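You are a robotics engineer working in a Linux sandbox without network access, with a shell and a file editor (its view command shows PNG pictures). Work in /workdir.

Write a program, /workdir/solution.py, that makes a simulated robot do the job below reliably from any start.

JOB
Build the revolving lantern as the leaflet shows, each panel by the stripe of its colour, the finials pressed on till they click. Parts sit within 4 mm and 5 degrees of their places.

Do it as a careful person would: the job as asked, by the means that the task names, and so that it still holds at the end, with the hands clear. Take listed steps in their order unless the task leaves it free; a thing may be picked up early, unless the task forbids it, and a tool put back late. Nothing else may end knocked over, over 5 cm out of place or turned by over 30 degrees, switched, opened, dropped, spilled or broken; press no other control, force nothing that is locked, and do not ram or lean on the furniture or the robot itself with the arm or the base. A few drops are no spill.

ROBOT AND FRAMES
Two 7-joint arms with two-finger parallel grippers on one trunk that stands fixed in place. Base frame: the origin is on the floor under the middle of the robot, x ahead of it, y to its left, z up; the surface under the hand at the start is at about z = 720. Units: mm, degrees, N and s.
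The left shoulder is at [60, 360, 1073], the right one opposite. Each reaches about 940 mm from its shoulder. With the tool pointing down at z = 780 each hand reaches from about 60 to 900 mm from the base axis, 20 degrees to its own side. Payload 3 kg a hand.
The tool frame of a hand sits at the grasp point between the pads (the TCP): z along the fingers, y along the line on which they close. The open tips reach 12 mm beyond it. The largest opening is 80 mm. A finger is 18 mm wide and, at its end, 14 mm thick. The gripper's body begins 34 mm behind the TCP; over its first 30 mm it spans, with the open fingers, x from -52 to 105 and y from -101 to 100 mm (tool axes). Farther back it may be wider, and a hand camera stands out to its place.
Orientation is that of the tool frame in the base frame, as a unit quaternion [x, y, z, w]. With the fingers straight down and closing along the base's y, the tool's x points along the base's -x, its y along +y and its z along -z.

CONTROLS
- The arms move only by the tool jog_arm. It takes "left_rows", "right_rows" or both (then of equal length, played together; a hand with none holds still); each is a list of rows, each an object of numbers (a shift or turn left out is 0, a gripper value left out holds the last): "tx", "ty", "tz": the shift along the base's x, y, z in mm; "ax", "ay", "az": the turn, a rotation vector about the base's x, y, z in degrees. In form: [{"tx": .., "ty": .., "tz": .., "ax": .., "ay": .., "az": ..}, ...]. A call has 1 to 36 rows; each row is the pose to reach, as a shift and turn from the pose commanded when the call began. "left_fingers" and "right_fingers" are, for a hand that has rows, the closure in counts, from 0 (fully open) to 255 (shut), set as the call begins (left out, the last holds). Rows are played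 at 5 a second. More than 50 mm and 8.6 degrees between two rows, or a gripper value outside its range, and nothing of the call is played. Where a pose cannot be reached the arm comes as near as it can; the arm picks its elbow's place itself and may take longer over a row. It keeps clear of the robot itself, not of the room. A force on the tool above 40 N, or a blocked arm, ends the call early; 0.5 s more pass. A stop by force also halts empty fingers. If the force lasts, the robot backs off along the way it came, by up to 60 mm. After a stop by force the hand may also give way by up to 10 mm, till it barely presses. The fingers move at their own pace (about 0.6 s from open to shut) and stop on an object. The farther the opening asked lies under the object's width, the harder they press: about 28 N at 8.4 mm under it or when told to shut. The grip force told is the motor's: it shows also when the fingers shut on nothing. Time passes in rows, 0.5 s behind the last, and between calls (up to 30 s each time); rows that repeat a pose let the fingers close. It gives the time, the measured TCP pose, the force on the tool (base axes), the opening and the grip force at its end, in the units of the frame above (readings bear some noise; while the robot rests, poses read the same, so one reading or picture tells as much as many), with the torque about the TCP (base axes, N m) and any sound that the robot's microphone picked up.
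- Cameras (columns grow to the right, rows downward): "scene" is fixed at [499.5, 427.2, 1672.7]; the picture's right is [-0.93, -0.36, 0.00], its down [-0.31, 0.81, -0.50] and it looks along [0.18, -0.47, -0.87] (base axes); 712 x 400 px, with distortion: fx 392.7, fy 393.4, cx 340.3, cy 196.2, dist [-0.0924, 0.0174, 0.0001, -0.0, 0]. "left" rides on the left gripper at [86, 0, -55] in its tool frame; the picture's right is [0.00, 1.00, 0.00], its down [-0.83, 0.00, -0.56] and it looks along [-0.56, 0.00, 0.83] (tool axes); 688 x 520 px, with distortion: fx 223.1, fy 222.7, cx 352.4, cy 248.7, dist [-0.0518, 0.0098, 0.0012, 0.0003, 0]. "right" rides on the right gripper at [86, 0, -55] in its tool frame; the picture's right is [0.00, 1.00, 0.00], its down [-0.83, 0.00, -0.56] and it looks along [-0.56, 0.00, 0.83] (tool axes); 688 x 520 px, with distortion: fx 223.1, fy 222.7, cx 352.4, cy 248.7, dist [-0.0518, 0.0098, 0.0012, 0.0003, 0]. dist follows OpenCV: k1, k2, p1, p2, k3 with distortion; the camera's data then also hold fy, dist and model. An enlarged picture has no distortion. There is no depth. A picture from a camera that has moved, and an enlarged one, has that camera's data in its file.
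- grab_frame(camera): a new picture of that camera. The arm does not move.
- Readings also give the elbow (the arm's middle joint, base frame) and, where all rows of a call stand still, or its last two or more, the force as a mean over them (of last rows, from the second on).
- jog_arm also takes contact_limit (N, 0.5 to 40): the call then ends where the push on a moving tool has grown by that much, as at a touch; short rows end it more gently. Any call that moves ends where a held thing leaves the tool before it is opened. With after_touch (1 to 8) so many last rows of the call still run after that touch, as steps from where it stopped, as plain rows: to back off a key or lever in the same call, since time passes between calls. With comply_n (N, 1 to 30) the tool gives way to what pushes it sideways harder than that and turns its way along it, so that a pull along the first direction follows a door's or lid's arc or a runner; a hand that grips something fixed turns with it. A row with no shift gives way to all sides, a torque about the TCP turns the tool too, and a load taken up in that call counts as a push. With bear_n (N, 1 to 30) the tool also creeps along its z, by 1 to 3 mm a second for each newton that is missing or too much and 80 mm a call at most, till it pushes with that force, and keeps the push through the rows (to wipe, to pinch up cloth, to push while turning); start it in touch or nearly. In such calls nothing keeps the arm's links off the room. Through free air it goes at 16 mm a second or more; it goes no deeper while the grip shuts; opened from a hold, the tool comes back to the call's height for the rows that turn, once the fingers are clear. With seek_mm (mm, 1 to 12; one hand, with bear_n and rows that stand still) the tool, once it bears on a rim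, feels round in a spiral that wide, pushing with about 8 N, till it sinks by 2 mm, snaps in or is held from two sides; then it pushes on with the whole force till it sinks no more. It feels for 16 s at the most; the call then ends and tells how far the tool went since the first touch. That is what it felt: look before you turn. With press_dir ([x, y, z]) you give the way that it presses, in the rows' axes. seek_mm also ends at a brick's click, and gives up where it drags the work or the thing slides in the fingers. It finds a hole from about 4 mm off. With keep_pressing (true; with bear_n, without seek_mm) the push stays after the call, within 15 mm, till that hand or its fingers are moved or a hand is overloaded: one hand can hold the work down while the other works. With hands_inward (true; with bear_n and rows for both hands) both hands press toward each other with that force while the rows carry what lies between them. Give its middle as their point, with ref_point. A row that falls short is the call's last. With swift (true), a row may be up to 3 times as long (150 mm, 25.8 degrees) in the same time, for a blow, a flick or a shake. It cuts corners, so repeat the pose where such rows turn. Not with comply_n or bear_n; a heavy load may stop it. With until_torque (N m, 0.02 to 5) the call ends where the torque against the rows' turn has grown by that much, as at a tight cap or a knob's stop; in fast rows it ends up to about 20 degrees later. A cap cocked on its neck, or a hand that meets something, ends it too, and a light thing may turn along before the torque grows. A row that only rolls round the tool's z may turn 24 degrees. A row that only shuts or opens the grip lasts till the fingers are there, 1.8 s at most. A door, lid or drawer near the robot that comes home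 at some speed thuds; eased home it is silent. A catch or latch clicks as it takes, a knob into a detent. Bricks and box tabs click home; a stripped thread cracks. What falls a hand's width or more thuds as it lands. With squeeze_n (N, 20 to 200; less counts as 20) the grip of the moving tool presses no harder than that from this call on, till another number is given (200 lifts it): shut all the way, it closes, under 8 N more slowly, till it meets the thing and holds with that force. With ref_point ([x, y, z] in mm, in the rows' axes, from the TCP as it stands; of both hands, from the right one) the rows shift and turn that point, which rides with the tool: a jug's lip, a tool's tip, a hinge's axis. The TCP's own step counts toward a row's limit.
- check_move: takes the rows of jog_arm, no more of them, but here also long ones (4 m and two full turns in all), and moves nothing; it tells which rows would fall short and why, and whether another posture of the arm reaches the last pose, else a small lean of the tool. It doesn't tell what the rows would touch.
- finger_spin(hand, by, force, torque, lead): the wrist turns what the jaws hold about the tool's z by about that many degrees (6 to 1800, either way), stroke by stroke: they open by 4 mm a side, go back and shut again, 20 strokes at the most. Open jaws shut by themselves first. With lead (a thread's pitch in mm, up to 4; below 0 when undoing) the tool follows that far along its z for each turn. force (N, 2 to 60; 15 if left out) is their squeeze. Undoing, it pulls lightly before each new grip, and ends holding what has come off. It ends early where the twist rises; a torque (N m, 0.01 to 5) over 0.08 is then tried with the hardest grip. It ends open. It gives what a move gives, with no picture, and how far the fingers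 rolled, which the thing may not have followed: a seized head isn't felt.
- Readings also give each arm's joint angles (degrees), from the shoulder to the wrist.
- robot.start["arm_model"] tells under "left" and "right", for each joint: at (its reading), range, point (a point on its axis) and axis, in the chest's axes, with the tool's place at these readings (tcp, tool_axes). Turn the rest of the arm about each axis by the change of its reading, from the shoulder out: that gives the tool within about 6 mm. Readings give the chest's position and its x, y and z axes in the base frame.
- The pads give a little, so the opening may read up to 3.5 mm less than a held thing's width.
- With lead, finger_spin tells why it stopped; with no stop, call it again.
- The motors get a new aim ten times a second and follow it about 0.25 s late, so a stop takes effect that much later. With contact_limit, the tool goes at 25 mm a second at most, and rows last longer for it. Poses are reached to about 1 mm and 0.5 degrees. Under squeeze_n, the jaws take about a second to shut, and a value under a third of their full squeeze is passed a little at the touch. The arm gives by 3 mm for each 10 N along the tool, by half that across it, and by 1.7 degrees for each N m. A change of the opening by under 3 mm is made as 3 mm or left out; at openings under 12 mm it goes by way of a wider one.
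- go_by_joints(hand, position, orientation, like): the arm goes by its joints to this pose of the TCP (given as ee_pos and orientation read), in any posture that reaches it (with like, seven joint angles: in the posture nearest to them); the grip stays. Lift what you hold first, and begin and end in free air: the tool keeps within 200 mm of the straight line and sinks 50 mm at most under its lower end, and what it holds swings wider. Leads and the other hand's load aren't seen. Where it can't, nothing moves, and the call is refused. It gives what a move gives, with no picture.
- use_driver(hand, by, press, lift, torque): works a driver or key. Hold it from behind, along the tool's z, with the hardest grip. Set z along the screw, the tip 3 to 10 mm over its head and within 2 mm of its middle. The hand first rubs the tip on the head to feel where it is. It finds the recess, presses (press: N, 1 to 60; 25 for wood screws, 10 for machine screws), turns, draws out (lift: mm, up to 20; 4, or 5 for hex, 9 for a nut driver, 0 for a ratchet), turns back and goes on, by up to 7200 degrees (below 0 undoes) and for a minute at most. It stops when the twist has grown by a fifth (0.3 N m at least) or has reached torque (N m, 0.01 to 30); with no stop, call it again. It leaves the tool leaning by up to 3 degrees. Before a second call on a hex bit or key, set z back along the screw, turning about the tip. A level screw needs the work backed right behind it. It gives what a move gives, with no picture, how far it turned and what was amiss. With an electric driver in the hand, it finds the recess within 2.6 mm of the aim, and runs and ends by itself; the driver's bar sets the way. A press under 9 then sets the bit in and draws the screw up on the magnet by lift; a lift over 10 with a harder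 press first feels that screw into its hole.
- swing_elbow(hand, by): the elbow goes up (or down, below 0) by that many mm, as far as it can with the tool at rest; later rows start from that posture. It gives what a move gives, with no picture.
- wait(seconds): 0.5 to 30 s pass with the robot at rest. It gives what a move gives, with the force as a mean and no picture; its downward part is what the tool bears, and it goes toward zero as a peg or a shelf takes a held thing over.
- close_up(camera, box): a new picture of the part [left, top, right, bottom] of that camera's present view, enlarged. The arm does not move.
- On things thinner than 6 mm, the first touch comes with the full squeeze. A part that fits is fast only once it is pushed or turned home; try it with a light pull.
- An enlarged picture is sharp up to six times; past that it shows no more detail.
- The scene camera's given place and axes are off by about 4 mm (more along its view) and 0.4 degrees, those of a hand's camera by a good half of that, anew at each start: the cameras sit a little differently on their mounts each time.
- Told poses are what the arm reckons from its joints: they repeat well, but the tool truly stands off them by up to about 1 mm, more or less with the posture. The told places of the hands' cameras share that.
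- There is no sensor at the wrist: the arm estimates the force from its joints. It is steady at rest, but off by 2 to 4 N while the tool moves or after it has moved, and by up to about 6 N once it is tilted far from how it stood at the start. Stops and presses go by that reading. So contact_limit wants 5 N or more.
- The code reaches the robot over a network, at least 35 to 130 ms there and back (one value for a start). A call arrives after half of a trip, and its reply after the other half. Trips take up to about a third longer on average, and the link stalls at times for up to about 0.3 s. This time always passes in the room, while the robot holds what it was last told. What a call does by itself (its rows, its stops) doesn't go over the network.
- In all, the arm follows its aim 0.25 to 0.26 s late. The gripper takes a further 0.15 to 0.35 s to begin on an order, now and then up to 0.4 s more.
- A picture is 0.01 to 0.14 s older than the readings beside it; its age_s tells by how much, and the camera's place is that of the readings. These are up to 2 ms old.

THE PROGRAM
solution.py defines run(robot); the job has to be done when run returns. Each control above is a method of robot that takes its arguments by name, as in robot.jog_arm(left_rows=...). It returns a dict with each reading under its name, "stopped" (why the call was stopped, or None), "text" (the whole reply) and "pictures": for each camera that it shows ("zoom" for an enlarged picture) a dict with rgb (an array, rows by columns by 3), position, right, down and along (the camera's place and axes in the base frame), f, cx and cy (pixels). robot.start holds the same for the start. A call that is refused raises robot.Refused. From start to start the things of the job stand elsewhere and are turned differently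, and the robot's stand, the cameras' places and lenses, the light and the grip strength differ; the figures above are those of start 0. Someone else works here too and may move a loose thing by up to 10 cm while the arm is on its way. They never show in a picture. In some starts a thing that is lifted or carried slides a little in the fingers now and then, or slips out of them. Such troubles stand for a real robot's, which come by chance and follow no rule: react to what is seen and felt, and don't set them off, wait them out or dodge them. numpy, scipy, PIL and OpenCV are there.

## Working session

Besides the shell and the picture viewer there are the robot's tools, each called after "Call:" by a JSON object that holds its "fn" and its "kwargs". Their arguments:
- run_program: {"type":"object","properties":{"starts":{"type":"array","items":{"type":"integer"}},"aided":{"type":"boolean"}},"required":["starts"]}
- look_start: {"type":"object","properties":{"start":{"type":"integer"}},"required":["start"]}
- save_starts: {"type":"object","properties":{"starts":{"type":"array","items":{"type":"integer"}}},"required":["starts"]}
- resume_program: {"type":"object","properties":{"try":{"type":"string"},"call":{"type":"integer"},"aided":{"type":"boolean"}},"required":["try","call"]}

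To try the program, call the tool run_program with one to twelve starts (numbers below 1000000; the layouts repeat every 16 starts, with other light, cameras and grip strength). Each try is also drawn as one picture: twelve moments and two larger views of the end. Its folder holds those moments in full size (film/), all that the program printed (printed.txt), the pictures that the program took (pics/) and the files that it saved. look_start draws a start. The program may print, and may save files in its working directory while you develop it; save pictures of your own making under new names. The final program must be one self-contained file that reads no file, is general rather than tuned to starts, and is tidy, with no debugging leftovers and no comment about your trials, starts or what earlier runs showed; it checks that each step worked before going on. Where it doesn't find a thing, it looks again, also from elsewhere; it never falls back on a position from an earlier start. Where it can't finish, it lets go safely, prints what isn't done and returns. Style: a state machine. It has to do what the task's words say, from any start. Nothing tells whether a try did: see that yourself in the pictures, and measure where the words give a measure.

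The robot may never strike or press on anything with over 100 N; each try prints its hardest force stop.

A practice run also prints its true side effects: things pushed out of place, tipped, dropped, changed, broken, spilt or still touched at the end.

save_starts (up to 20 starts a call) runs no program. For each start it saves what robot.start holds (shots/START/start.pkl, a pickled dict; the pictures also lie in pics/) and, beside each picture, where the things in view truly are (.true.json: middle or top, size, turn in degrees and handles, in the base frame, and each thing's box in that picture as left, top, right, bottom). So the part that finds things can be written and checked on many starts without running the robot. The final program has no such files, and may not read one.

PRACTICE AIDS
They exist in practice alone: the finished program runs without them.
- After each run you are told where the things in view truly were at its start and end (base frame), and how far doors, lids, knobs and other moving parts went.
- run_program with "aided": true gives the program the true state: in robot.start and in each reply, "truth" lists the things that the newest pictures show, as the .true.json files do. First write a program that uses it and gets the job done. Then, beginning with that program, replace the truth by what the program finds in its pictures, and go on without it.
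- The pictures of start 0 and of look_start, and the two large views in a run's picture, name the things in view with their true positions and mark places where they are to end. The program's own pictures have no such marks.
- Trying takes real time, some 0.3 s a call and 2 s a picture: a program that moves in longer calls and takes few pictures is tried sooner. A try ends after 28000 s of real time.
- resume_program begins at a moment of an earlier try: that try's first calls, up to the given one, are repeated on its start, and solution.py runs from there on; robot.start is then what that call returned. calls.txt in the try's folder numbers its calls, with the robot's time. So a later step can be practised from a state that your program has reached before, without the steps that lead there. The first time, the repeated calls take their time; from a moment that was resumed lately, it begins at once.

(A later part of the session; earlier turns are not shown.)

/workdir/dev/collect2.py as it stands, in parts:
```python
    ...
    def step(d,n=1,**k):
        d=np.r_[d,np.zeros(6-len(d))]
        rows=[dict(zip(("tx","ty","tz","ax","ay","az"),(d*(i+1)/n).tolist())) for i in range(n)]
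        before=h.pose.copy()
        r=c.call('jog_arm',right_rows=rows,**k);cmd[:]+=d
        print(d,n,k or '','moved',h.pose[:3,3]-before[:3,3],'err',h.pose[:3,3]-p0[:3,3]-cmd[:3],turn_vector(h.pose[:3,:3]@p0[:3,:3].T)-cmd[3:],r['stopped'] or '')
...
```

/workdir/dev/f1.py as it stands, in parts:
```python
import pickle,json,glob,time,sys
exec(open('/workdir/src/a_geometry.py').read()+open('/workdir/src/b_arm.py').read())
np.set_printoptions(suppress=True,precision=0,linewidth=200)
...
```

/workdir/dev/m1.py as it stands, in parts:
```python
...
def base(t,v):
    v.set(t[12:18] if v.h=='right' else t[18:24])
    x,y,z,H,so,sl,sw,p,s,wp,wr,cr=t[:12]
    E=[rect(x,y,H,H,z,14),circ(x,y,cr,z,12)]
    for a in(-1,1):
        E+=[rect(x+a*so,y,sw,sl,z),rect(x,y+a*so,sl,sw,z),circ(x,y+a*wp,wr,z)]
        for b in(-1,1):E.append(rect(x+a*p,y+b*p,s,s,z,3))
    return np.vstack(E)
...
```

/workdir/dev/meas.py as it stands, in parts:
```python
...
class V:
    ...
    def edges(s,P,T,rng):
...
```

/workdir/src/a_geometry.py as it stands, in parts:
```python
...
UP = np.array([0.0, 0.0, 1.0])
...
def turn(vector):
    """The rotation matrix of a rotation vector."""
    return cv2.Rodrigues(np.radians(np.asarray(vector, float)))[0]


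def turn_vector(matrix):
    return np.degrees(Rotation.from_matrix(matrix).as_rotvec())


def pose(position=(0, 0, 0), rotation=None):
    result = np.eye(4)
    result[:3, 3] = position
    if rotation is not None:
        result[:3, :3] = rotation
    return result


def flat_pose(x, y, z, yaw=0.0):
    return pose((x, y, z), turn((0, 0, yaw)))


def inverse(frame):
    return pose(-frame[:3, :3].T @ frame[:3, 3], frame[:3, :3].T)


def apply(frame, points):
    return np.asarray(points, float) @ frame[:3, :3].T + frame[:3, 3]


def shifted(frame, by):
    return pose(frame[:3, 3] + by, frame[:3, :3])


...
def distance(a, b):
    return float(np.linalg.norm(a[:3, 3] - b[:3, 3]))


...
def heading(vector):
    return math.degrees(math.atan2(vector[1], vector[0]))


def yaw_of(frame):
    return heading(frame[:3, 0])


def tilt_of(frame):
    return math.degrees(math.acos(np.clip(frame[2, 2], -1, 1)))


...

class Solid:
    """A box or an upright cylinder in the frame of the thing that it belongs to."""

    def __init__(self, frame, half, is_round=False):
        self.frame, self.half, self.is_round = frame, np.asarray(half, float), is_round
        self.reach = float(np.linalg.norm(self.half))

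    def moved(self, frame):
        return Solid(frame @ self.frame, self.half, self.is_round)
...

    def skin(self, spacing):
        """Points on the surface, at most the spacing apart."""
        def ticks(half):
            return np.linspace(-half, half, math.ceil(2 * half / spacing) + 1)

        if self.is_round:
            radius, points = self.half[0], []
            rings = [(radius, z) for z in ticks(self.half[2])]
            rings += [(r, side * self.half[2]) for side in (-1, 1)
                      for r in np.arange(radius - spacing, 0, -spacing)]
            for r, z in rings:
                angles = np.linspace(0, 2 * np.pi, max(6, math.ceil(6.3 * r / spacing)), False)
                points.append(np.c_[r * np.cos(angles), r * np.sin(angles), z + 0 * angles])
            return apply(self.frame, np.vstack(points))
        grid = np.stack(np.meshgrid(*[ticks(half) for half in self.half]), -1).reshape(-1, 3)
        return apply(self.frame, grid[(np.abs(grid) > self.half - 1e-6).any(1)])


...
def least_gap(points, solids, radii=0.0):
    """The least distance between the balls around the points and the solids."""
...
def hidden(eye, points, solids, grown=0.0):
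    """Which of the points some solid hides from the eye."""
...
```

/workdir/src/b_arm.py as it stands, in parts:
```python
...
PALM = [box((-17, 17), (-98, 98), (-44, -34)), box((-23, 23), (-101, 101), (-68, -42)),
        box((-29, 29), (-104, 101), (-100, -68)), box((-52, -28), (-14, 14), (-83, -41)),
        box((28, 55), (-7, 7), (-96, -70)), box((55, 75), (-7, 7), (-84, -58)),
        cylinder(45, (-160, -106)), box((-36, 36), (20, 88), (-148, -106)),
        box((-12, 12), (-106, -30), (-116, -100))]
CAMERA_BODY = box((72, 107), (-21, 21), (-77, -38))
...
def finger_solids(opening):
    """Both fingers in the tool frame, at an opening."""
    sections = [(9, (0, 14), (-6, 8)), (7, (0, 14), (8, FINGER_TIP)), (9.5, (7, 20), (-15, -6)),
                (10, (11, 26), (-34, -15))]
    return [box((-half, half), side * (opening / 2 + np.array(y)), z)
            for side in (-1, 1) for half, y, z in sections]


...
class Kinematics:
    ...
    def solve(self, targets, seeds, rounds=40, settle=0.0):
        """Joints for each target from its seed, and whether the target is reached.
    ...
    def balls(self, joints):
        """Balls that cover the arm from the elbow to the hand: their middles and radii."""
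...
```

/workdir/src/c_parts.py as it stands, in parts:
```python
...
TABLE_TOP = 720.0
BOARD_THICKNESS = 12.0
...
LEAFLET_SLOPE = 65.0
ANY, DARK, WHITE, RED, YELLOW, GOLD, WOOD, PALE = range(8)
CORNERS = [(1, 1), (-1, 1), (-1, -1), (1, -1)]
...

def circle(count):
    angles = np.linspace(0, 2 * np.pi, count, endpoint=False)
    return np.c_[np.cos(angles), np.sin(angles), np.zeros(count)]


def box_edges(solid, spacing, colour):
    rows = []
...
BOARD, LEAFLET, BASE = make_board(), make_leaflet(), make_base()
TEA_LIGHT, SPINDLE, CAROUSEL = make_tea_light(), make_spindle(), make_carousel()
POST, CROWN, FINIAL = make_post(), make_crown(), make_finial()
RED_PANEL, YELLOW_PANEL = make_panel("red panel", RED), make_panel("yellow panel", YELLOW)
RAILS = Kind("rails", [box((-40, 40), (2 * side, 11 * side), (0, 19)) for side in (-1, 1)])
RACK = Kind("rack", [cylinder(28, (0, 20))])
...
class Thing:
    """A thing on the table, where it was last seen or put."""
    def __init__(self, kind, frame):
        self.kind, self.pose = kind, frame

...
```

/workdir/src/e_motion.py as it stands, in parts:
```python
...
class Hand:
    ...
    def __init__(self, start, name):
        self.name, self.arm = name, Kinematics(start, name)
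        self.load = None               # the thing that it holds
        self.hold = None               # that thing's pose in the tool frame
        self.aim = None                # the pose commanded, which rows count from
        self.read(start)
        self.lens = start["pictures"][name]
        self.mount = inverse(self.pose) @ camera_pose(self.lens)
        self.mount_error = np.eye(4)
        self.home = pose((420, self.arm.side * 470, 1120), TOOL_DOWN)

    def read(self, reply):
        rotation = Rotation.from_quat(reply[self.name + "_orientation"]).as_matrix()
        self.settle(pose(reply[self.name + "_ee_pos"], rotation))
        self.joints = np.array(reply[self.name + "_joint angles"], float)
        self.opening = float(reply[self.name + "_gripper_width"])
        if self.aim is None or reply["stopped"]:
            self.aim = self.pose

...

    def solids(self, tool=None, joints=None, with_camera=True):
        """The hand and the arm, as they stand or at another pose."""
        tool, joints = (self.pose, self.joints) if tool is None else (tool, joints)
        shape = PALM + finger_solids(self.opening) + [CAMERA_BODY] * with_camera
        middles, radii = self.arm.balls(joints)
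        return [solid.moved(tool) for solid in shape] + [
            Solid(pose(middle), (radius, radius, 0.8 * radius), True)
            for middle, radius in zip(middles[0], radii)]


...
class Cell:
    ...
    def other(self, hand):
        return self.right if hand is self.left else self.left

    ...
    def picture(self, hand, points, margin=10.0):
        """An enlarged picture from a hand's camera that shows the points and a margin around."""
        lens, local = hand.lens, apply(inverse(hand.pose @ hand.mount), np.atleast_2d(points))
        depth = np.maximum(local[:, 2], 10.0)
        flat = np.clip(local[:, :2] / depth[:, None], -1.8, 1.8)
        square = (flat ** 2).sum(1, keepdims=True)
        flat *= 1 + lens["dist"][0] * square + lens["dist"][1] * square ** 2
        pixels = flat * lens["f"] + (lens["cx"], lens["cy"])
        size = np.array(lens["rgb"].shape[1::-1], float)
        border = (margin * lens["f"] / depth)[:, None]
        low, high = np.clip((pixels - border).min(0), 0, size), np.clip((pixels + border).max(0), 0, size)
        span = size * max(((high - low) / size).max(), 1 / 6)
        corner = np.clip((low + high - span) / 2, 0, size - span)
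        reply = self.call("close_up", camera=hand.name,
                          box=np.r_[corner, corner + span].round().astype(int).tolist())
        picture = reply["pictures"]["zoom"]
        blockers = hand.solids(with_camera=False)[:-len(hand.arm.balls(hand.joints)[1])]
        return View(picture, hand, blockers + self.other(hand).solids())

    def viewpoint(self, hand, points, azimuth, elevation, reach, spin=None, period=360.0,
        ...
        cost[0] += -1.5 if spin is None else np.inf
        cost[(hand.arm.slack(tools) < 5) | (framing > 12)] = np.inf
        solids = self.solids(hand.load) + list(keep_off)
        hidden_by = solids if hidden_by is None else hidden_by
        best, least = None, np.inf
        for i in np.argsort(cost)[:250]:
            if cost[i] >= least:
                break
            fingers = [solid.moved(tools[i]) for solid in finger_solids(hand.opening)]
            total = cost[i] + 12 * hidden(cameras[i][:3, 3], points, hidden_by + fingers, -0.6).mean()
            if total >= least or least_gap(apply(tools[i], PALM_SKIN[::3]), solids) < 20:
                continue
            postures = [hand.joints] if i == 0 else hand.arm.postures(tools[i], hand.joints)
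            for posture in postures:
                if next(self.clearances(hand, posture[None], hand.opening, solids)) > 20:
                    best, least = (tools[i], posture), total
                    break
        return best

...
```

View /workdir/m0.png

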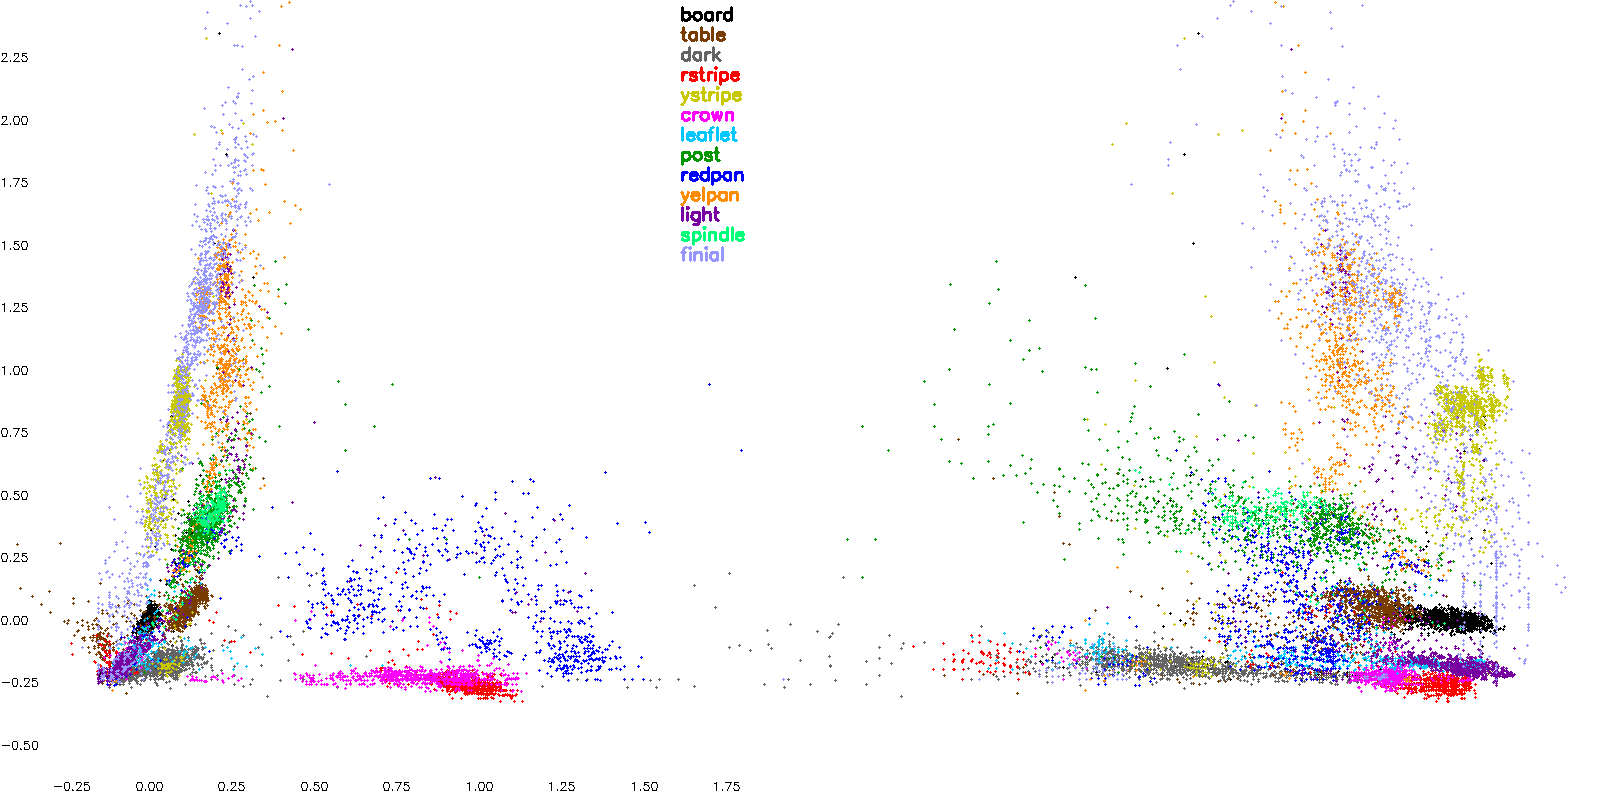

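```bash
cd /workdir; sed -i 's/^ANY, DARK, WHITE, RED, YELLOW, GOLD, WOOD, PALE = range(8)/ANY, DARK, WHITE, RED, YELLOW, WOOD, PALE = range(7)/; s/GOLD/YELLOW/g' src/c_parts.py
cat > src/d_vision.py <<'E'
# ----------------------------------------------------------------------------------------------
# Vision: things are sought by their colours, then measured by fitting their edges.
# ----------------------------------------------------------------------------------------------
BOARD_COLOUR = np.array([200.0, 180.0, 140.0])
TRACE = np.arange(-24, 25)     # the samples across an edge
GRID_STEP = 2.5


def camera_pose(picture):
    axes = np.array([picture["right"], picture["down"], picture["along"]], float).T
    left, _, right = np.linalg.svd(axes)
    return pose(picture["position"], left @ right)


def ramp(values, low, high):
    return np.clip((values - low) / (high - low), 0, 1)


def colour_share(rgb, colour, board):
    """How far pixels have a colour, judged against the board's colour in the same camera."""
    logs = np.log((rgb + np.float32(4)) / (board + 4).astype(np.float32))
    light, red, yellow = logs[..., 0], logs[..., 0] - logs[..., 1], logs[..., 1] - logs[..., 2]
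    if colour == DARK:
        return ramp(light, -0.5, -1.0)
    if colour == WHITE:
        return ramp(red + yellow, -0.07, -0.17) * ramp(light, -0.9, -0.5)
    if colour == RED:
        return ramp(red, 0.28, 0.48)
    if colour == YELLOW:
        return ramp(yellow, 0.45, 0.75) * ramp(red, 0.6, 0.4) * ramp(light, -1.7, -1.2)
    if colour == WOOD:
        return ramp(yellow, 0.13, 0.25) * ramp(yellow + 0.5 * light, 0.65, 0.4) * ramp(red, 0.6, 0.4)
    if colour == PALE:
        return ramp(np.abs(red), 0.09, 0.05) * ramp(np.abs(yellow), 0.16, 0.1)
    return np.ones_like(light)


class View:
    """A picture, the camera's pose for it, and the parts of the robot that may hide things."""

    def __init__(self, picture, hand, blockers):
        self.hand, self.blockers = hand, blockers
        self.told = camera_pose(picture)
        self.pose = self.told @ hand.mount_error
        self.focus, self.centre = picture["f"], np.array([picture["cx"], picture["cy"]])
        self.rgb = cv2.GaussianBlur(np.asarray(picture["rgb"], np.uint8), (0, 0), 0.7)
        self.size = np.array(self.rgb.shape[1::-1])

    def project(self, points):
        """The pixels at which points show, and their depths."""
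        local = (np.asarray(points) - self.pose[:3, 3]) @ self.pose[:3, :3]
        depth = np.maximum(local[..., 2], 1e-3)
        return self.centre + self.focus * local[..., :2] / depth[..., None], depth

    def shows(self, points, solids=(), border=4):
        pixels = self.project(points)[0]
        seen = ((pixels > border) & (pixels < self.size - border)).all(1)
        eye = self.pose[:3, 3]
        seen[seen] = ~hidden(eye, points[seen], self.blockers, 0.8)
        seen[seen] = ~hidden(eye, points[seen], solids, -0.6)
        return seen

    def sample(self, pixels):
        pixels = np.clip(pixels, -1e4, 1e4).astype(np.float32)
        return cv2.remap(self.rgb, pixels, None, cv2.INTER_LINEAR,
                         borderMode=cv2.BORDER_REPLICATE).astype(np.float32)

    def open_pixels(self, solids):
        """A mask of the pixels that neither the robot nor these solids cover."""
        mask = np.ones(self.rgb.shape[:2], np.uint8)
        for solid in self.blockers + solids:
            pixels, depth = self.project(solid.outline(1.0))
            pixels = pixels[depth > 5]
            if len(pixels) > 2:
                cv2.fillConvexPoly(mask, cv2.convexHull(np.clip(pixels, -9e3, 9e3).astype(np.int32)), 0)
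        return mask


class Trace:
    """What a view shows across the visible edgelets of a thing, out to a reach in mm."""

    def __init__(self, view, thing, solids, reach):
        self.view, self.thing = view, thing
        rows, eye = thing.kind.edges, view.pose[:3, 3]
        to_eye = apply(inverse(thing.pose), eye) - rows[:, :3]
        rows = rows[((rows[:, 6:9] * to_eye).sum(1) > 0) != ((rows[:, 9:12] * to_eye).sum(1) > 0)]
        points = apply(thing.pose, rows[:, :3])
        seen = view.shows(points, solids)
        self.count, self.visible = int(seen.sum()), seen.mean() if len(seen) else 0.0
        if not self.count:
            return
        rows, self.points = rows[seen], points[seen]
        tangents, outward = rows[:, 3:6] @ thing.pose[:3, :3].T, rows[:, 12:15] @ thing.pose[:3, :3].T
        across = np.cross(tangents, self.points - eye)
        across *= np.where((across * outward).sum(1) < 0, -1, 1)[:, None]
        self.across = across / (np.linalg.norm(across, axis=1, keepdims=True) + 1e-9)
        pixels = view.project(self.points)[0]
        normals = self.across @ view.pose[:3, :2]
        normals /= np.linalg.norm(normals, axis=1, keepdims=True) + 1e-9
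        moved = view.project(self.points + self.across)[0] - pixels
        self.grain = 1 / np.maximum((moved * normals).sum(1), 1e-3)       # mm to a pixel
        self.step = np.maximum(reach / 20, 0.5 * self.grain)
        line = pixels[:, None] + normals[:, None] * np.outer(self.step / self.grain, TRACE)[..., None]
        along = normals[:, None, ::-1] * (1, -1)
        rgb = sum(view.sample(line + shift * along) for shift in (-3, -1, 1, 3)) / 4
        shade = np.sqrt(rgb / 255)
        self.strength = np.linalg.norm(shade[:, 6:-2] - shade[:, 2:-6], axis=2)
        inside = np.ones_like(self.strength)
        for colour in set(rows[:, 15].astype(int)) - {ANY}:
            which = rows[:, 15] == colour
            inside[which] = colour_share(rgb[which, :-8], colour, view.hand.board_colour)
        self.evidence = self.strength ** 2 / (self.strength ** 2 + 0.035 ** 2) * (0.3 + 0.7 * inside)

    def match(self, reach):
        """For each edgelet, how far out the likeliest edge lies, and how clear it is."""
        before, middle, after = self.strength[:, :-2], self.strength[:, 1:-1], self.strength[:, 2:]
        places = np.outer(self.step, TRACE[5:-5])
        nearness = np.exp(-2 * (places / np.maximum(reach, 3 * self.grain)[:, None]) ** 2)
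        peaks = self.evidence[:, 1:-1] * ((middle >= before) & (middle > after))
        best = np.arange(self.count), (peaks * np.sqrt(middle) * nearness).argmax(1)
        bend = np.minimum(before[best] - 2 * middle[best] + after[best], -1e-6)
        between_samples = np.clip(0.5 * (before[best] - after[best]) / bend, -0.5, 0.5)
        return places[best] + between_samples * self.step, peaks[best]

    def agreement(self):
        """The share of the edgelets that lie on an edge in the picture."""
        offsets, clearness = self.match(1.0)
        return float(np.mean(clearness * np.exp(-0.5 * offsets ** 2 / (0.35 ** 2 + self.grain ** 2))))


class Freedom:
    """A shift and a turn that a fit may find, with the spread that is expected of each."""

    def __init__(self, spread):
        self.spread, self.value = np.maximum(np.array(spread, float), 1e-3), np.zeros(6)

    def motion(self):
        return pose(self.value[:3], turn(self.value[3:]))


class Fit:
    """Moves things and cameras, within the freedoms given, till their edges match the views."""

    def __init__(self, views, things, solids):
        self.views, self.things, self.solids, self.freedoms = views, things, solids, []
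        for view in views:
            view.pose = view.told @ view.hand.mount_error
        self.starts = {item: item.pose for item in views + things}
        self.links = {item: [] for item in self.starts}

    def free(self, items, spread, frame=None):
        """Lets the items move as one in the axes of the frame, or each in its own."""
        freedom = Freedom(spread)
        self.freedoms.append(freedom)
        for item in items:
            self.links[item].append((freedom, item.pose if frame is None else frame))
        return freedom

    def free_views(self, views, shift, spin):
        """Lets each place of a camera be off by itself."""
        while views:
            same = [view for view in views if distance(view.told, views[0].told) < 0.5]
            self.free(same, [shift] * 3 + [spin] * 3)
            views = [view for view in views if view not in same]

    def update(self):
        for item, links in self.links.items():
            item.pose = self.starts[item]
            for freedom, frame in links:
                item.pose = frame @ freedom.motion() @ inverse(frame) @ item.pose

    def traces(self, reach, things=None, views=None):
        solids = self.solids + [solid for thing in self.things for solid in thing.solids()]
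        traces = [Trace(view, thing, solids, reach)
                  for view in views or self.views for thing in things or self.things]
        return [trace for trace in traces if trace.count > 3]

    def rates(self, trace, freedoms):
        """How far each edgelet moves outward for a unit of each of the freedoms' values."""
        rates = np.zeros((trace.count, len(freedoms), 6))
        for item, sign in ((trace.thing, 1), (trace.view, -1)):
            for freedom, frame in self.links[item]:
                if freedom in freedoms:
                    moments = np.radians(np.cross(trace.points - frame[:3, 3], trace.across))
                    rates[:, freedoms.index(freedom)] += sign * np.hstack(
                        [trace.across @ frame[:3, :3], moments @ frame[:3, :3]])
        return rates.reshape(trace.count, -1)

    def search(self, freedom, reach, things=None, views=None):
        """Tries many values of one freedom, ever nearer to the best, and keeps that one."""
        traces = self.traces(reach, things, views)
        if not traces:
            return
        rates = np.vstack([self.rates(trace, [freedom]) / trace.step[:, None] for trace in traces])
        evidence = np.vstack([trace.evidence for trace in traces]).astype(np.float32)
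        skip = 1 + len(rates) // 300
        rates, evidence = rates[::skip].astype(np.float32), np.pad(evidence[::skip], ((0, 0), (9, 9)))
        stiffness = rates.T @ rates / len(rates) / 9 ** 2 + np.diag(1 / freedom.spread ** 2)
        random, rows = np.random.default_rng(0), np.arange(len(rates))[:, None]
        shape, best = np.linalg.cholesky(np.linalg.inv(stiffness)).T, np.zeros((1, 6))
        for scale, blur, keep in ((1, 2.5, 24), (0.4, 1.8, 12), (0.2, 1.2, 6), (0.1, 0.8, 1)):
            trials = best[random.integers(len(best), size=500)]
            trials = np.vstack([best, trials + scale * random.normal(size=(500, 6)) @ shape])
            places = rates @ trials.T.astype(np.float32) + evidence.shape[1] / 2
            smooth = cv2.GaussianBlur(evidence, (15, 1), blur)
            scores = smooth[rows, np.clip(places, 0, smooth.shape[1] - 1).astype(int)].mean(0)
            scores -= 0.004 * (((trials + freedom.value) / freedom.spread) ** 2).sum(1)
            best = trials[np.argsort(-scores)[:keep]]
        freedom.value = freedom.value + best[0]
        self.update()

    def refine(self, reaches=(2.5, 1.5, 1.0), things=None):
        """Draws the edgelets onto the nearest edges, by robust least squares."""
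        spreads = np.concatenate([freedom.spread for freedom in self.freedoms])
        for reach in reaches:
            traces = self.traces(reach, things)
            if not traces:
                return
            rates = np.vstack([self.rates(trace, self.freedoms) for trace in traces])
            offsets, weights = np.hstack([trace.match(reach) for trace in traces])
            grain = np.concatenate([trace.grain for trace in traces])
            weights *= np.concatenate([np.full(trace.count, min(1, 50 / trace.count))
                                       for trace in traces]) / (0.15 ** 2 + (0.5 * grain) ** 2)
            values = np.concatenate([freedom.value for freedom in self.freedoms])
            change = np.zeros_like(values)
            for share in (1.0, 0.6, 0.4, 0.3):
                misses = (offsets - rates @ change) / np.maximum(share * reach, 1.2 * grain)
                weighted = rates.T * weights / (1 + misses ** 2) ** 2
                change = np.linalg.solve(weighted @ rates + np.diag(spreads ** -2),
                                         weighted @ offsets - values / spreads ** 2)
            for freedom, value in zip(self.freedoms, (values + change).reshape(-1, 6)):
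                freedom.value = value
            self.update()

    def quality(self, thing, views=None):
        """How well the thing's edges agree with the views: from 0 to 1."""
        traces = self.traces(1.0, [thing], views)
        seen = sum(trace.visible for trace in traces)
        return sum(trace.visible * trace.agreement() for trace in traces) / (seen + 0.05)


class ColourMap:
    """How far the views agree that a colour shows at the points of level grids over a region."""

    def __init__(self, views, covered, low, high):
        self.views, self.low = views, np.array(low, float)
        self.shape = tuple(np.ceil((np.array(high) - low) / GRID_STEP).astype(int))
        self.masks = [view.open_pixels(covered) for view in views]
        self.levels = {}

    def warped(self, view, image, height):
        """An image of the view as it lies on the grid at a height."""
        grid = np.c_[(0, GRID_STEP, 0), (GRID_STEP, 0, 0), np.r_[self.low, height] - view.pose[:3, 3]]
        local = view.pose[:3, :3].T @ grid
        matrix = np.vstack([view.focus * local[:2] + np.outer(view.centre, local[2]), local[2]])
        flat = cv2.warpPerspective(image, matrix, self.shape[::-1],
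                                   flags=cv2.INTER_LINEAR | cv2.WARP_INVERSE_MAP)
        depth = local[2, 2] + np.add.outer(local[2, 1] * np.arange(self.shape[0]),
                                           local[2, 0] * np.arange(self.shape[1]))
        return flat * (depth > 20)[..., None]

    def prepare(self, wanted):
        """Works out the grids for pairs of a colour and a height."""
        sums = {key: 0.0 for key in wanted if key not in self.levels}
        for colour in {colour for colour, _ in sums}:
            for view, mask in zip(self.views, self.masks):
                share = colour_share(view.rgb, colour, view.hand.board_colour)
                image = cv2.blur(np.dstack([share * mask, mask]).astype(np.float32), (3, 3))
                for key in sums:
                    if key[0] == colour:
                        sums[key] = sums[key] + self.warped(view, image, key[1])
        self.levels.update({key: total[..., 0] / (total[..., 1] + 0.3) for key, total in sums.items()})

    def shown(self, rows, frame):
        """The mean share of some spots' colours, with the frame's origin at each grid point."""
        points = apply(frame, rows[:, :3])
        keys = [(int(colour), 4 * round(z / 4)) for colour, z in zip(rows[:, 3], points[:, 2])]
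        self.prepare(keys)
        total = np.zeros(self.shape, np.float32)
        for key, offset in zip(keys, (points[:, :2] / GRID_STEP).round().astype(int)):
            here, there = (tuple(slice(max(0, sign * by), max(0, size + min(0, sign * by)))
                                 for by, size in zip(offset, self.shape)) for sign in (-1, 1))
            total[here] += self.levels[key][there]
        return total / len(rows)

    def candidates(self, kind, rests, heights, count):
        """The likeliest poses of a kind in one of its rests, best first, with their scores."""
        frames = []
        for rest, height in itertools.product(rests, heights):
            period = 360 / kind.turns if rest[2, 2] > 0.9 else 360
            stride = np.clip(400 / kind.radius, 3, 45)
            frames += [flat_pose(0, 0, height, yaw) @ rest for yaw in np.arange(0, period, stride)]
        self.prepare([(int(row[3]), 4 * round(apply(frame, row[:3])[2] / 4)) for frame in frames
                      for row in np.vstack([kind.inner, kind.outer])])
        best, which = np.zeros(self.shape, np.float32), np.zeros(self.shape, int)
        for i, frame in enumerate(frames):
            score = self.shown(kind.inner, frame) - 0.8 * self.shown(kind.outer, frame)
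            which[score > best] = i
            best = np.maximum(best, score)
        found = []
        while len(found) < count and best.max() > 0.15:
            cell = np.unravel_index(best.argmax(), self.shape)
            place = np.r_[self.low + GRID_STEP * np.array(cell), 0]
            found.append((shifted(frames[which[cell]], place), float(best[cell])))
            cv2.circle(best, (int(cell[1]), int(cell[0])), round(14 / GRID_STEP), 0, -1)
        return found


E
python - <<'E'
s=open('/workdir/src/a_geometry.py').read()
s=s.replace('''    def skin(self, spacing):
        """Points on''','''    def outline(self, grown):
        """Points whose convex hull is the solid, grown by a margin."""
        across = (circle(12) if self.is_round
                  else np.array([(x, y, 0) for x in (-1, 0, 1) for y in (-1, 0, 1)]))
        points = np.vstack([across + z * UP for z in (-1, 0, 1)])
        return apply(self.frame, points * (self.half + grown))

    def skin(self, spacing):
        """Points on''')
s=s.replace('''class Solid:''','''def circle(count):
    angles = np.linspace(0, 2 * np.pi, count, endpoint=False)
    return np.c_[np.cos(angles), np.sin(angles), np.zeros(count)]


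class Solid:''')
s=s.replace('''            for r, z in rings:
                angles = np.linspace(0, 2 * np.pi, max(6, math.ceil(6.3 * r / spacing)), False)
                points.append(np.c_[r * np.cos(angles), r * np.sin(angles), z + 0 * angles])
''','''            points = [r * circle(max(6, math.ceil(6.3 * r / spacing))) + z * UP for r, z in rings]
''').replace("radius, points = self.half[0], []","radius = self.half[0]")
open('/workdir/src/a_geometry.py','w').write(s)
s=open('/workdir/src/c_parts.py').read()
s=s.replace('''def circle(count):
    angles = np.linspace(0, 2 * np.pi, count, endpoint=False)
    return np.c_[np.cos(angles), np.sin(angles), np.zeros(count)]


''','')
open('/workdir/src/c_parts.py','w').write(s)
s=open('/workdir/src/e_motion.py').read()
s=s.replace("        self.mount_error = np.eye(4)\n","        self.mount_error, self.board_colour = np.eye(4), BOARD_COLOUR\n")
s=s.replace('''    def solids(self, tool=None, joints=None, with_camera=True):
        """The hand and the arm, as they stand or at another pose."""
        tool, joints = (self.pose, self.joints) if tool is None else (tool, joints)
        shape = PALM + finger_solids(self.opening) + [CAMERA_BODY] * with_camera
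        middles, radii = self.arm.balls(joints)
        return [solid.moved(tool) for solid in shape] + [
''','''    def gripper(self, tool):
        return [solid.moved(tool) for solid in PALM[:3] + finger_solids(self.opening)]

    def solids(self, tool=None, joints=None):
        """The hand and the arm, as they stand or at another pose."""
        tool, joints = (self.pose, self.joints) if tool is None else (tool, joints)
        middles, radii = self.arm.balls(joints)
        return self.gripper(tool) + [solid.moved(tool) for solid in PALM[3:] + [CAMERA_BODY]] + [
''')
s=s.replace('''        picture = reply["pictures"]["zoom"]
        blockers = hand.solids(with_camera=False)[:-len(hand.arm.balls(hand.joints)[1])]
        return View(picture, hand, blockers + self.other(hand).solids())
''','''        blockers = hand.gripper(hand.pose) + self.other(hand).solids()
        return View(reply["pictures"]["zoom"], hand, blockers)
''')
s=s.replace('''            fingers = [solid.moved(tools[i]) for solid in finger_solids(hand.opening)]
            total = cost[i] + 12 * hidden(cameras[i][:3, 3], points, hidden_by + fingers, -0.6).mean()
''','''            blockers = hidden_by + hand.gripper(tools[i])
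            total = cost[i] + 12 * hidden(cameras[i][:3, 3], points, blockers, -0.6).mean()
''')
open('/workdir/src/e_motion.py','w').write(s)
E
cat > src/f_scene.py <<'E'
# ----------------------------------------------------------------------------------------------
# Finding the things on the table.
# ----------------------------------------------------------------------------------------------
BOARD_TOP = TABLE_TOP + BOARD_THICKNESS
WORK_AREA = (450, -750), (1100, 600)
RESTING = (5, 5, 0.5, 0.5, 0.5, 10)         # how far off a first guess of a pose may be
TIPPED = (5, 5, 5, 15, 15, 15)
GOOD_FIT = 0.42
KIT = {RED_PANEL: 2, YELLOW_PANEL: 2, CROWN: 1, CAROUSEL: 1, POST: 4, SPINDLE: 1, TEA_LIGHT: 2,
       FINIAL: 4}


def regauged(thing):
    """Turns a round thing about its axis so that its y lies level."""
    if thing.kind.is_round and 3 < tilt_of(thing.pose) < 177:
        level = thing.pose[:3, :3].T @ np.cross(UP, thing.pose[:3, 2])
        thing.pose = thing.pose @ flat_pose(0, 0, 0, heading(level) - 90)


class Scene(Cell):
    """The cell, and the means to learn what stands where in it."""

    def __init__(self, robot):
        super().__init__(robot)
        self.base = self.board = None

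    def every(self, kind):
        return [thing for thing in self.things if thing.kind is kind]

    def best_views(self, thing, views, count=4):
        """The sharpest views of a thing, each from another place."""
        skin, solids, rated = thing.skin()[::1 + len(thing.kind.skin) // 40], self.solids(thing), []
        for view in views:
            sharpness = view.focus / view.project(thing.middle())[1]
            seen = view.shows(skin, solids).mean()
            if seen > 0.25:
                rated.append((seen ** 2 * sharpness, view))
        chosen = []
        for _, view in sorted(rated, key=lambda pair: -pair[0]):
            if all(distance(view.told, other.told) > 5 for other in chosen):
                chosen.append(view)
        return chosen[:count]

    def measure(self, thing, views, spread, reaches=(8.0,), judges=None):
        """Fits a thing to views from where it is believed to be, and gives the fit's quality."""
        fit = Fit(views, [thing], self.solids(thing))
        freedom = fit.free([thing], spread, pose(thing.middle()))
        for reach in reaches:
            fit.search(freedom, reach)
        if len(views) > 1:
            fit.free_views(views, 0.4, 0.03)
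        fit.refine()
        regauged(thing)
        return fit.quality(thing, judges)

    def guesses(self, kind, frame):
        """The poses worth trying for a kind around a rough one, with their spreads and handicaps."""
        yield frame, RESTING, 0.0
        middle = apply(frame, kind.middle)
        if kind is FINIAL:
            floor = round(Thing(kind, frame).skin()[:, 2].min())
            for rest, yaw in [(kind.rests[0], 0)] + [(kind.rests[1], 45 * i) for i in range(8)]:
                yield flat_pose(*middle[:2], floor, yaw) @ rest, (3, 3, 0.5, 1, 1, 20), 0.0
        if kind in (TEA_LIGHT, CAROUSEL) and self.board:
            local = apply(inverse(self.board.pose), middle)
            beyond = np.abs(local[:2]) - self.board.kind.solids[0].half[:2]
            for axis in np.flatnonzero(np.abs(beyond) < kind.radius):
                outward = self.board.pose[:3, axis] * np.sign(local[axis])
                for tilt in (15, 30, 45):
                    rotation = turn(tilt * np.cross(UP, outward))
                    centre = np.r_[middle[:2], BOARD_TOP - 5 + kind.middle[2]]
                    yield pose(centre - rotation @ kind.middle, rotation), TIPPED, 0.04

    def identify(self, kind, frame, views):
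        """The best fit of a kind near a rough pose: the thing and the fit's quality."""
        views = self.best_views(Thing(kind, frame), views)
        best = Thing(kind, frame), 0.0
        for start, spread, handicap in self.guesses(kind, frame) if views else ():
            thing = Thing(kind, start)
            reach = 8.0 + kind.radius / 20
            quality = self.measure(thing, views, spread, (reach, reach / 2)) - handicap
            if quality > best[1]:
                best = thing, quality
        best[0].views = views
        return best

    def find(self, kind, count, views, area, rests=None, heights=None):
        """Seeks things of a kind in an area of the views, notes them and gives them."""
        covered = [solid for thing in self.things if thing is not self.board and thing.kind is not RACK
                   for solid in thing.solids()]
        colours = ColourMap(views, covered, *area)
        found = []
        for frame, score in colours.candidates(kind, rests or kind.rests[:1],
                                               heights or [BOARD_TOP], 2 * count + 3):
            solids = [solid for thing in found for solid in thing.solids()]
            if least_gap(Thing(kind, frame).skin(), solids) < 0:
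                continue
            thing, quality = self.identify(kind, frame, views)
            self.note(kind, score, quality, thing)
            if quality > GOOD_FIT and least_gap(thing.skin(), solids) > -1.5:
                found.append(thing)
                self.things.append(thing)
                if len(found) == count:
                    break
        return found

    def note(self, kind, score, quality, thing):
        pass

    def calibrate(self, views):
        """Finds how each camera sits on its mount from views of the base, taken all round."""
        views = [view for view in views if view.shows(self.base.skin()[::9]).mean() > 0.8]
        fit = Fit(views, [self.base], self.solids(self.base))
        fit.free([self.base], (5, 5, 0.5, 0.02, 0.02, 3))
        mounts = {hand: fit.free([view for view in views if view.hand is hand], (2, 2, 2, 0.25, 0.25, 0.25))
                  for hand in self.hands}
        fit.refine((6.0, 5.0, 3.5))
        fit.free_views(views, 0.35, 0.03)
        fit.refine()
        for hand, mount in mounts.items():
            hand.mount_error = hand.mount_error @ mount.motion()
        quality = fit.quality(self.base)
        for view in views:
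            view.pose = view.told @ view.hand.mount_error
        return quality

    def balance(self, views):
        """Takes the board's colour in each camera from the ground around the base."""
        ring = np.vstack([apply(self.base.pose, circle(60) * radius) for radius in (120, 135, 150)])
        for hand in self.hands:
            samples = [view.sample(view.project(ring)[0][None])[0, view.shows(ring, self.solids())]
                       for view in views if view.hand is hand]
            samples = np.vstack(samples + [BOARD_COLOUR])
            bright = samples[samples[:, 1] >= np.percentile(samples[:, 1], 35)]
            whole = bright[bright.max(1) < 250] if (bright.max(1) < 250).sum() > 20 else bright
            hand.board_colour = np.median(whole / whole[:, 1:2], 0) * np.median(bright[:, 1])


E
sed -i 's/^        self.kind, self.pose = kind, frame$/        self.kind, self.pose = kind, frame\n        self.views = []                # good pictures of it where it is now/' src/c_parts.py
cat > dev/off.py <<'E'
import os;os.environ['OMP_NUM_THREADS']=os.environ['OPENBLAS_NUM_THREADS']='1'
import pickle,json,glob,sys,time
exec(compile(''.join(open(f).read() for f in sorted(glob.glob('/workdir/src/*.py'))),'all','exec'))
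np.set_printoptions(suppress=True,precision=1,linewidth=200)
def truth(s):
    T={}
    for f in glob.glob(f'/workdir/shots/{s%16}/pics/*.true.json'):
        for t in json.load(open(f))['things']: T[(t['name'],tuple(t['centre']))]=t
    return list(T.values())
class Fake:
    class Refused(Exception): pass
    def __init__(s,start): s.start=start
def load(run):
    st,D=pickle.load(open(f'/workdir/runs/{run}/D.pkl','rb'));S=Scene(Fake(st));V=[]
    for d in D:
        for h in S.hands:h.read(d['state'])
        h=S.left if d['hand']=='left' else S.right
        V.append(View(d['pic'],h,h.gripper(h.pose)+S.other(h).solids()))
    return S,V
def overlay(view,things,solids,crop=None,size=None):
    im=view.rgb.copy();k=1;o=np.zeros(2)
    if crop is not None:
        px=view.project(crop.skin())[0];c=(px.min(0)+px.max(0))/2;half=max((px.max(0)-px.min(0)).max()*.65,20);k=size/2/half;o=c-half
        im=cv2.warpAffine(im,np.array([[k,0,-o[0]*k],[0,k,-o[1]*k]]),(size,size),flags=cv2.INTER_CUBIC)
    for t in things:
        if t.kind.edges is None:continue
        tr=Trace(view,t,solids,1.0)
        if not tr.count:continue
        off,cl=tr.match(1.0);g=cl*np.exp(-.5*off**2/(.35**2+tr.grain**2))
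        for p,q in zip((view.project(tr.points)[0]-o)*k,g): cv2.circle(im,(int(p[0]*16),int(p[1]*16)),18,(0,255,0) if q>.4 else (0,80,255),-1,cv2.LINE_AA,4)
    return im
def sheet(ims,out,cols):
    h=max(i.shape[0] for i in ims);w=max(i.shape[1] for i in ims);W=np.zeros((h*((len(ims)+cols-1)//cols),w*cols,3),np.uint8)
    for k,i in enumerate(ims): W[k//cols*h:k//cols*h+i.shape[0],k%cols*w:k%cols*w+i.shape[1]]=i
    cv2.imwrite(out,W[...,::-1])
E
cat > dev/v1.py <<'E'
exec(open('/workdir/dev/off.py').read())
for run in sys.argv[1:]:
    S,V=load(run);s=int(run.split('start')[1]);T=truth(s);t0=time.time()
    def note(kind,score,q,th):
        c=th.middle();tt=min(T,key=lambda t:np.linalg.norm(t['centre']-c))
        print('  ',kind.name,'%.2f q%.2f'%(score,q),c,'yaw %.0f tilt %.0f'%(yaw_of(th.pose),tilt_of(th.pose)),*(('err',c-tt['centre'],tt['tilt']) if np.linalg.norm(tt['centre']-c)<15 else ()),'%.1fs'%(time.time()-t0))
    S.note=note;print(run)
    f=[S.find(BASE,1,[v],WORK_AREA) for v in V[:1]];S.base=S.things[0]
    print('calib',S.calibrate(V[2:]),S.base.pose[:3,3],yaw_of(S.base.pose),[np.r_[h.mount_error[:3,3],turn_vector(h.mount_error[:3,:3])*10] for h in S.hands])
    S.balance(V[2:]);print([h.board_colour for h in S.hands])
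    B=S.base.pose[:3,3];S.board=Thing(BOARD,pose(B+(-42,0,-12)));S.things.append(S.board)
    print('board',S.measure(S.board,V[2:],(30,30,.3,.02,.02,2),(40,15,6)),S.board.pose[:3,3]-B,yaw_of(S.board.pose))
    wide=[v for v in V if v.focus<500]
    S.find(LEAFLET,1,wide,(B[:2]+(60,-350),B[:2]+(420,350)),None,[TABLE_TOP])
    area=(B[:2]+(-300,-540),B[:2]+(200,500))
    for k,n in KIT.items():
        f=S.find(k,n,V[2:],area,k.rests if k is FINIAL else None,[BOARD_TOP,TABLE_TOP] if k in(TEA_LIGHT,CAROUSEL) else None)
        for t in f:
            if 'panel' in k.name: S.things.append(Thing(RAILS,flat_pose(*t.pose[:3,3],yaw_of(t.pose))))
            if k in(POST,SPINDLE): S.things.append(Thing(RACK,pose(t.pose[:3,3])))
    ims=[overlay(v,[t],S.solids(),t,300) for t in S.things if t.kind in KIT or t.kind is LEAFLET for v in t.views[:1]]
    ims+=[overlay(v,[t],S.solids(),t,300) for t in S.things if t.kind in (TEA_LIGHT,CAROUSEL) for v in t.views[1:3]]
    sheet(ims,'/workdir/m0.png',6)
E
python dev/v1.py 012_start2
```

```text
012_start2
   base 0.71 q0.80 [757.3  18.4 745.4] yaw -0 tilt 0 0.2s
calib 0.8012942696579007 [759.9  19.9 731.2] -0.13731012973979234 [array([ 0.7,  1.2,  1.2, -0.1,  0.1, -0.5]), array([ 0.6, -0.7, -2.1, -0. ,  1.6, -0.4])]
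[array([220.1, 195. , 149. ]), array([191.5, 183. , 147. ])]
board 0.7737959049628151 [-40.8  -0.3 -14.7] -0.14287483600577175
   leaflet 0.83 q0.88 [1016.    35.2  845.1] yaw -9 tilt 3 1.2s
   red panel 0.81 q0.62 [ 716.5 -342.4  790.8] yaw 90 tilt 2 err [-0.5 -0.4 -0.2] 2 1.7s
   red panel 0.74 q0.58 [ 782.  -205.5  790.7] yaw 90 tilt 2 err [-0.  -0.5 -0.3] 2 1.8s
   yellow panel 0.78 q0.58 [ 716.7 -205.1  790.9] yaw 90 tilt 2 err [-0.3 -0.1 -0.1] 2 2.3s
   yellow panel 0.74 q0.60 [ 781.2 -342.9  790.2] yaw 90 tilt 2 err [-0.8 -0.9 -0.8] 2 2.4s
   crown 0.83 q0.77 [761.6 290.5 739.2] yaw -0 tilt 0 err [ 1.6  0.5 -4.8] 0 2.7s
   carousel 0.90 q0.59 [ 634.7 -126.8  764.5] yaw -0 tilt 0 err [-0.3  1.2 -1.5] 0 3.0s
   post 0.78 q0.69 [615.8 319.8 810.6] yaw 88 tilt 0 err [ 0.8 -0.2 -0.4] 0 3.4s
   post 0.78 q0.66 [615.3 219.3 810. ] yaw -1 tilt 0 err [ 0.3 -0.7 -1. ] 0 3.5s
   post 0.78 q0.70 [615.7 269.8 810.5] yaw 90 tilt 0 err [ 0.7 -0.2 -0.5] 0 3.5s
   post 0.71 q0.65 [614.9 371.8 811.2] yaw 22 tilt 0 err [-0.1  1.8  0.2] 0 3.6s
   spindle 0.86 q0.69 [616.3 419.2 790.3] yaw -0 tilt 0 err [ 1.3 -0.8 -0.7] 0 4.0s
   tea light 0.78 q0.47 [ 593.7 -292.4  747.6] yaw 3 tilt 0 err [-0.3 -0.4 -1.4] 0 4.4s
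   tea light 0.74 q0.57 [ 609.8 -416.5  741. ] yaw -92 tilt 29 err [-1.2 -0.5 -2. ] 27 4.5s
   finial 0.91 q0.83 [610.1  50.1 743.7] yaw 0 tilt 1 err [ 0.1  0.1 -0.3] 0 5.6s
   finial 0.81 q0.78 [652.4  17.9 740.2] yaw 65 tilt 88 err [-0.6 -0.1 -0.8] 87 6.2s
   finial 0.79 q0.83 [650.9 -33.7 740. ] yaw 146 tilt 88 6.8s
   finial 0.71 q0.81 [637.3  85.2 740.2] yaw -129 tilt 87 err [ 0.3  0.2 -0.8] 87 7.4s
```

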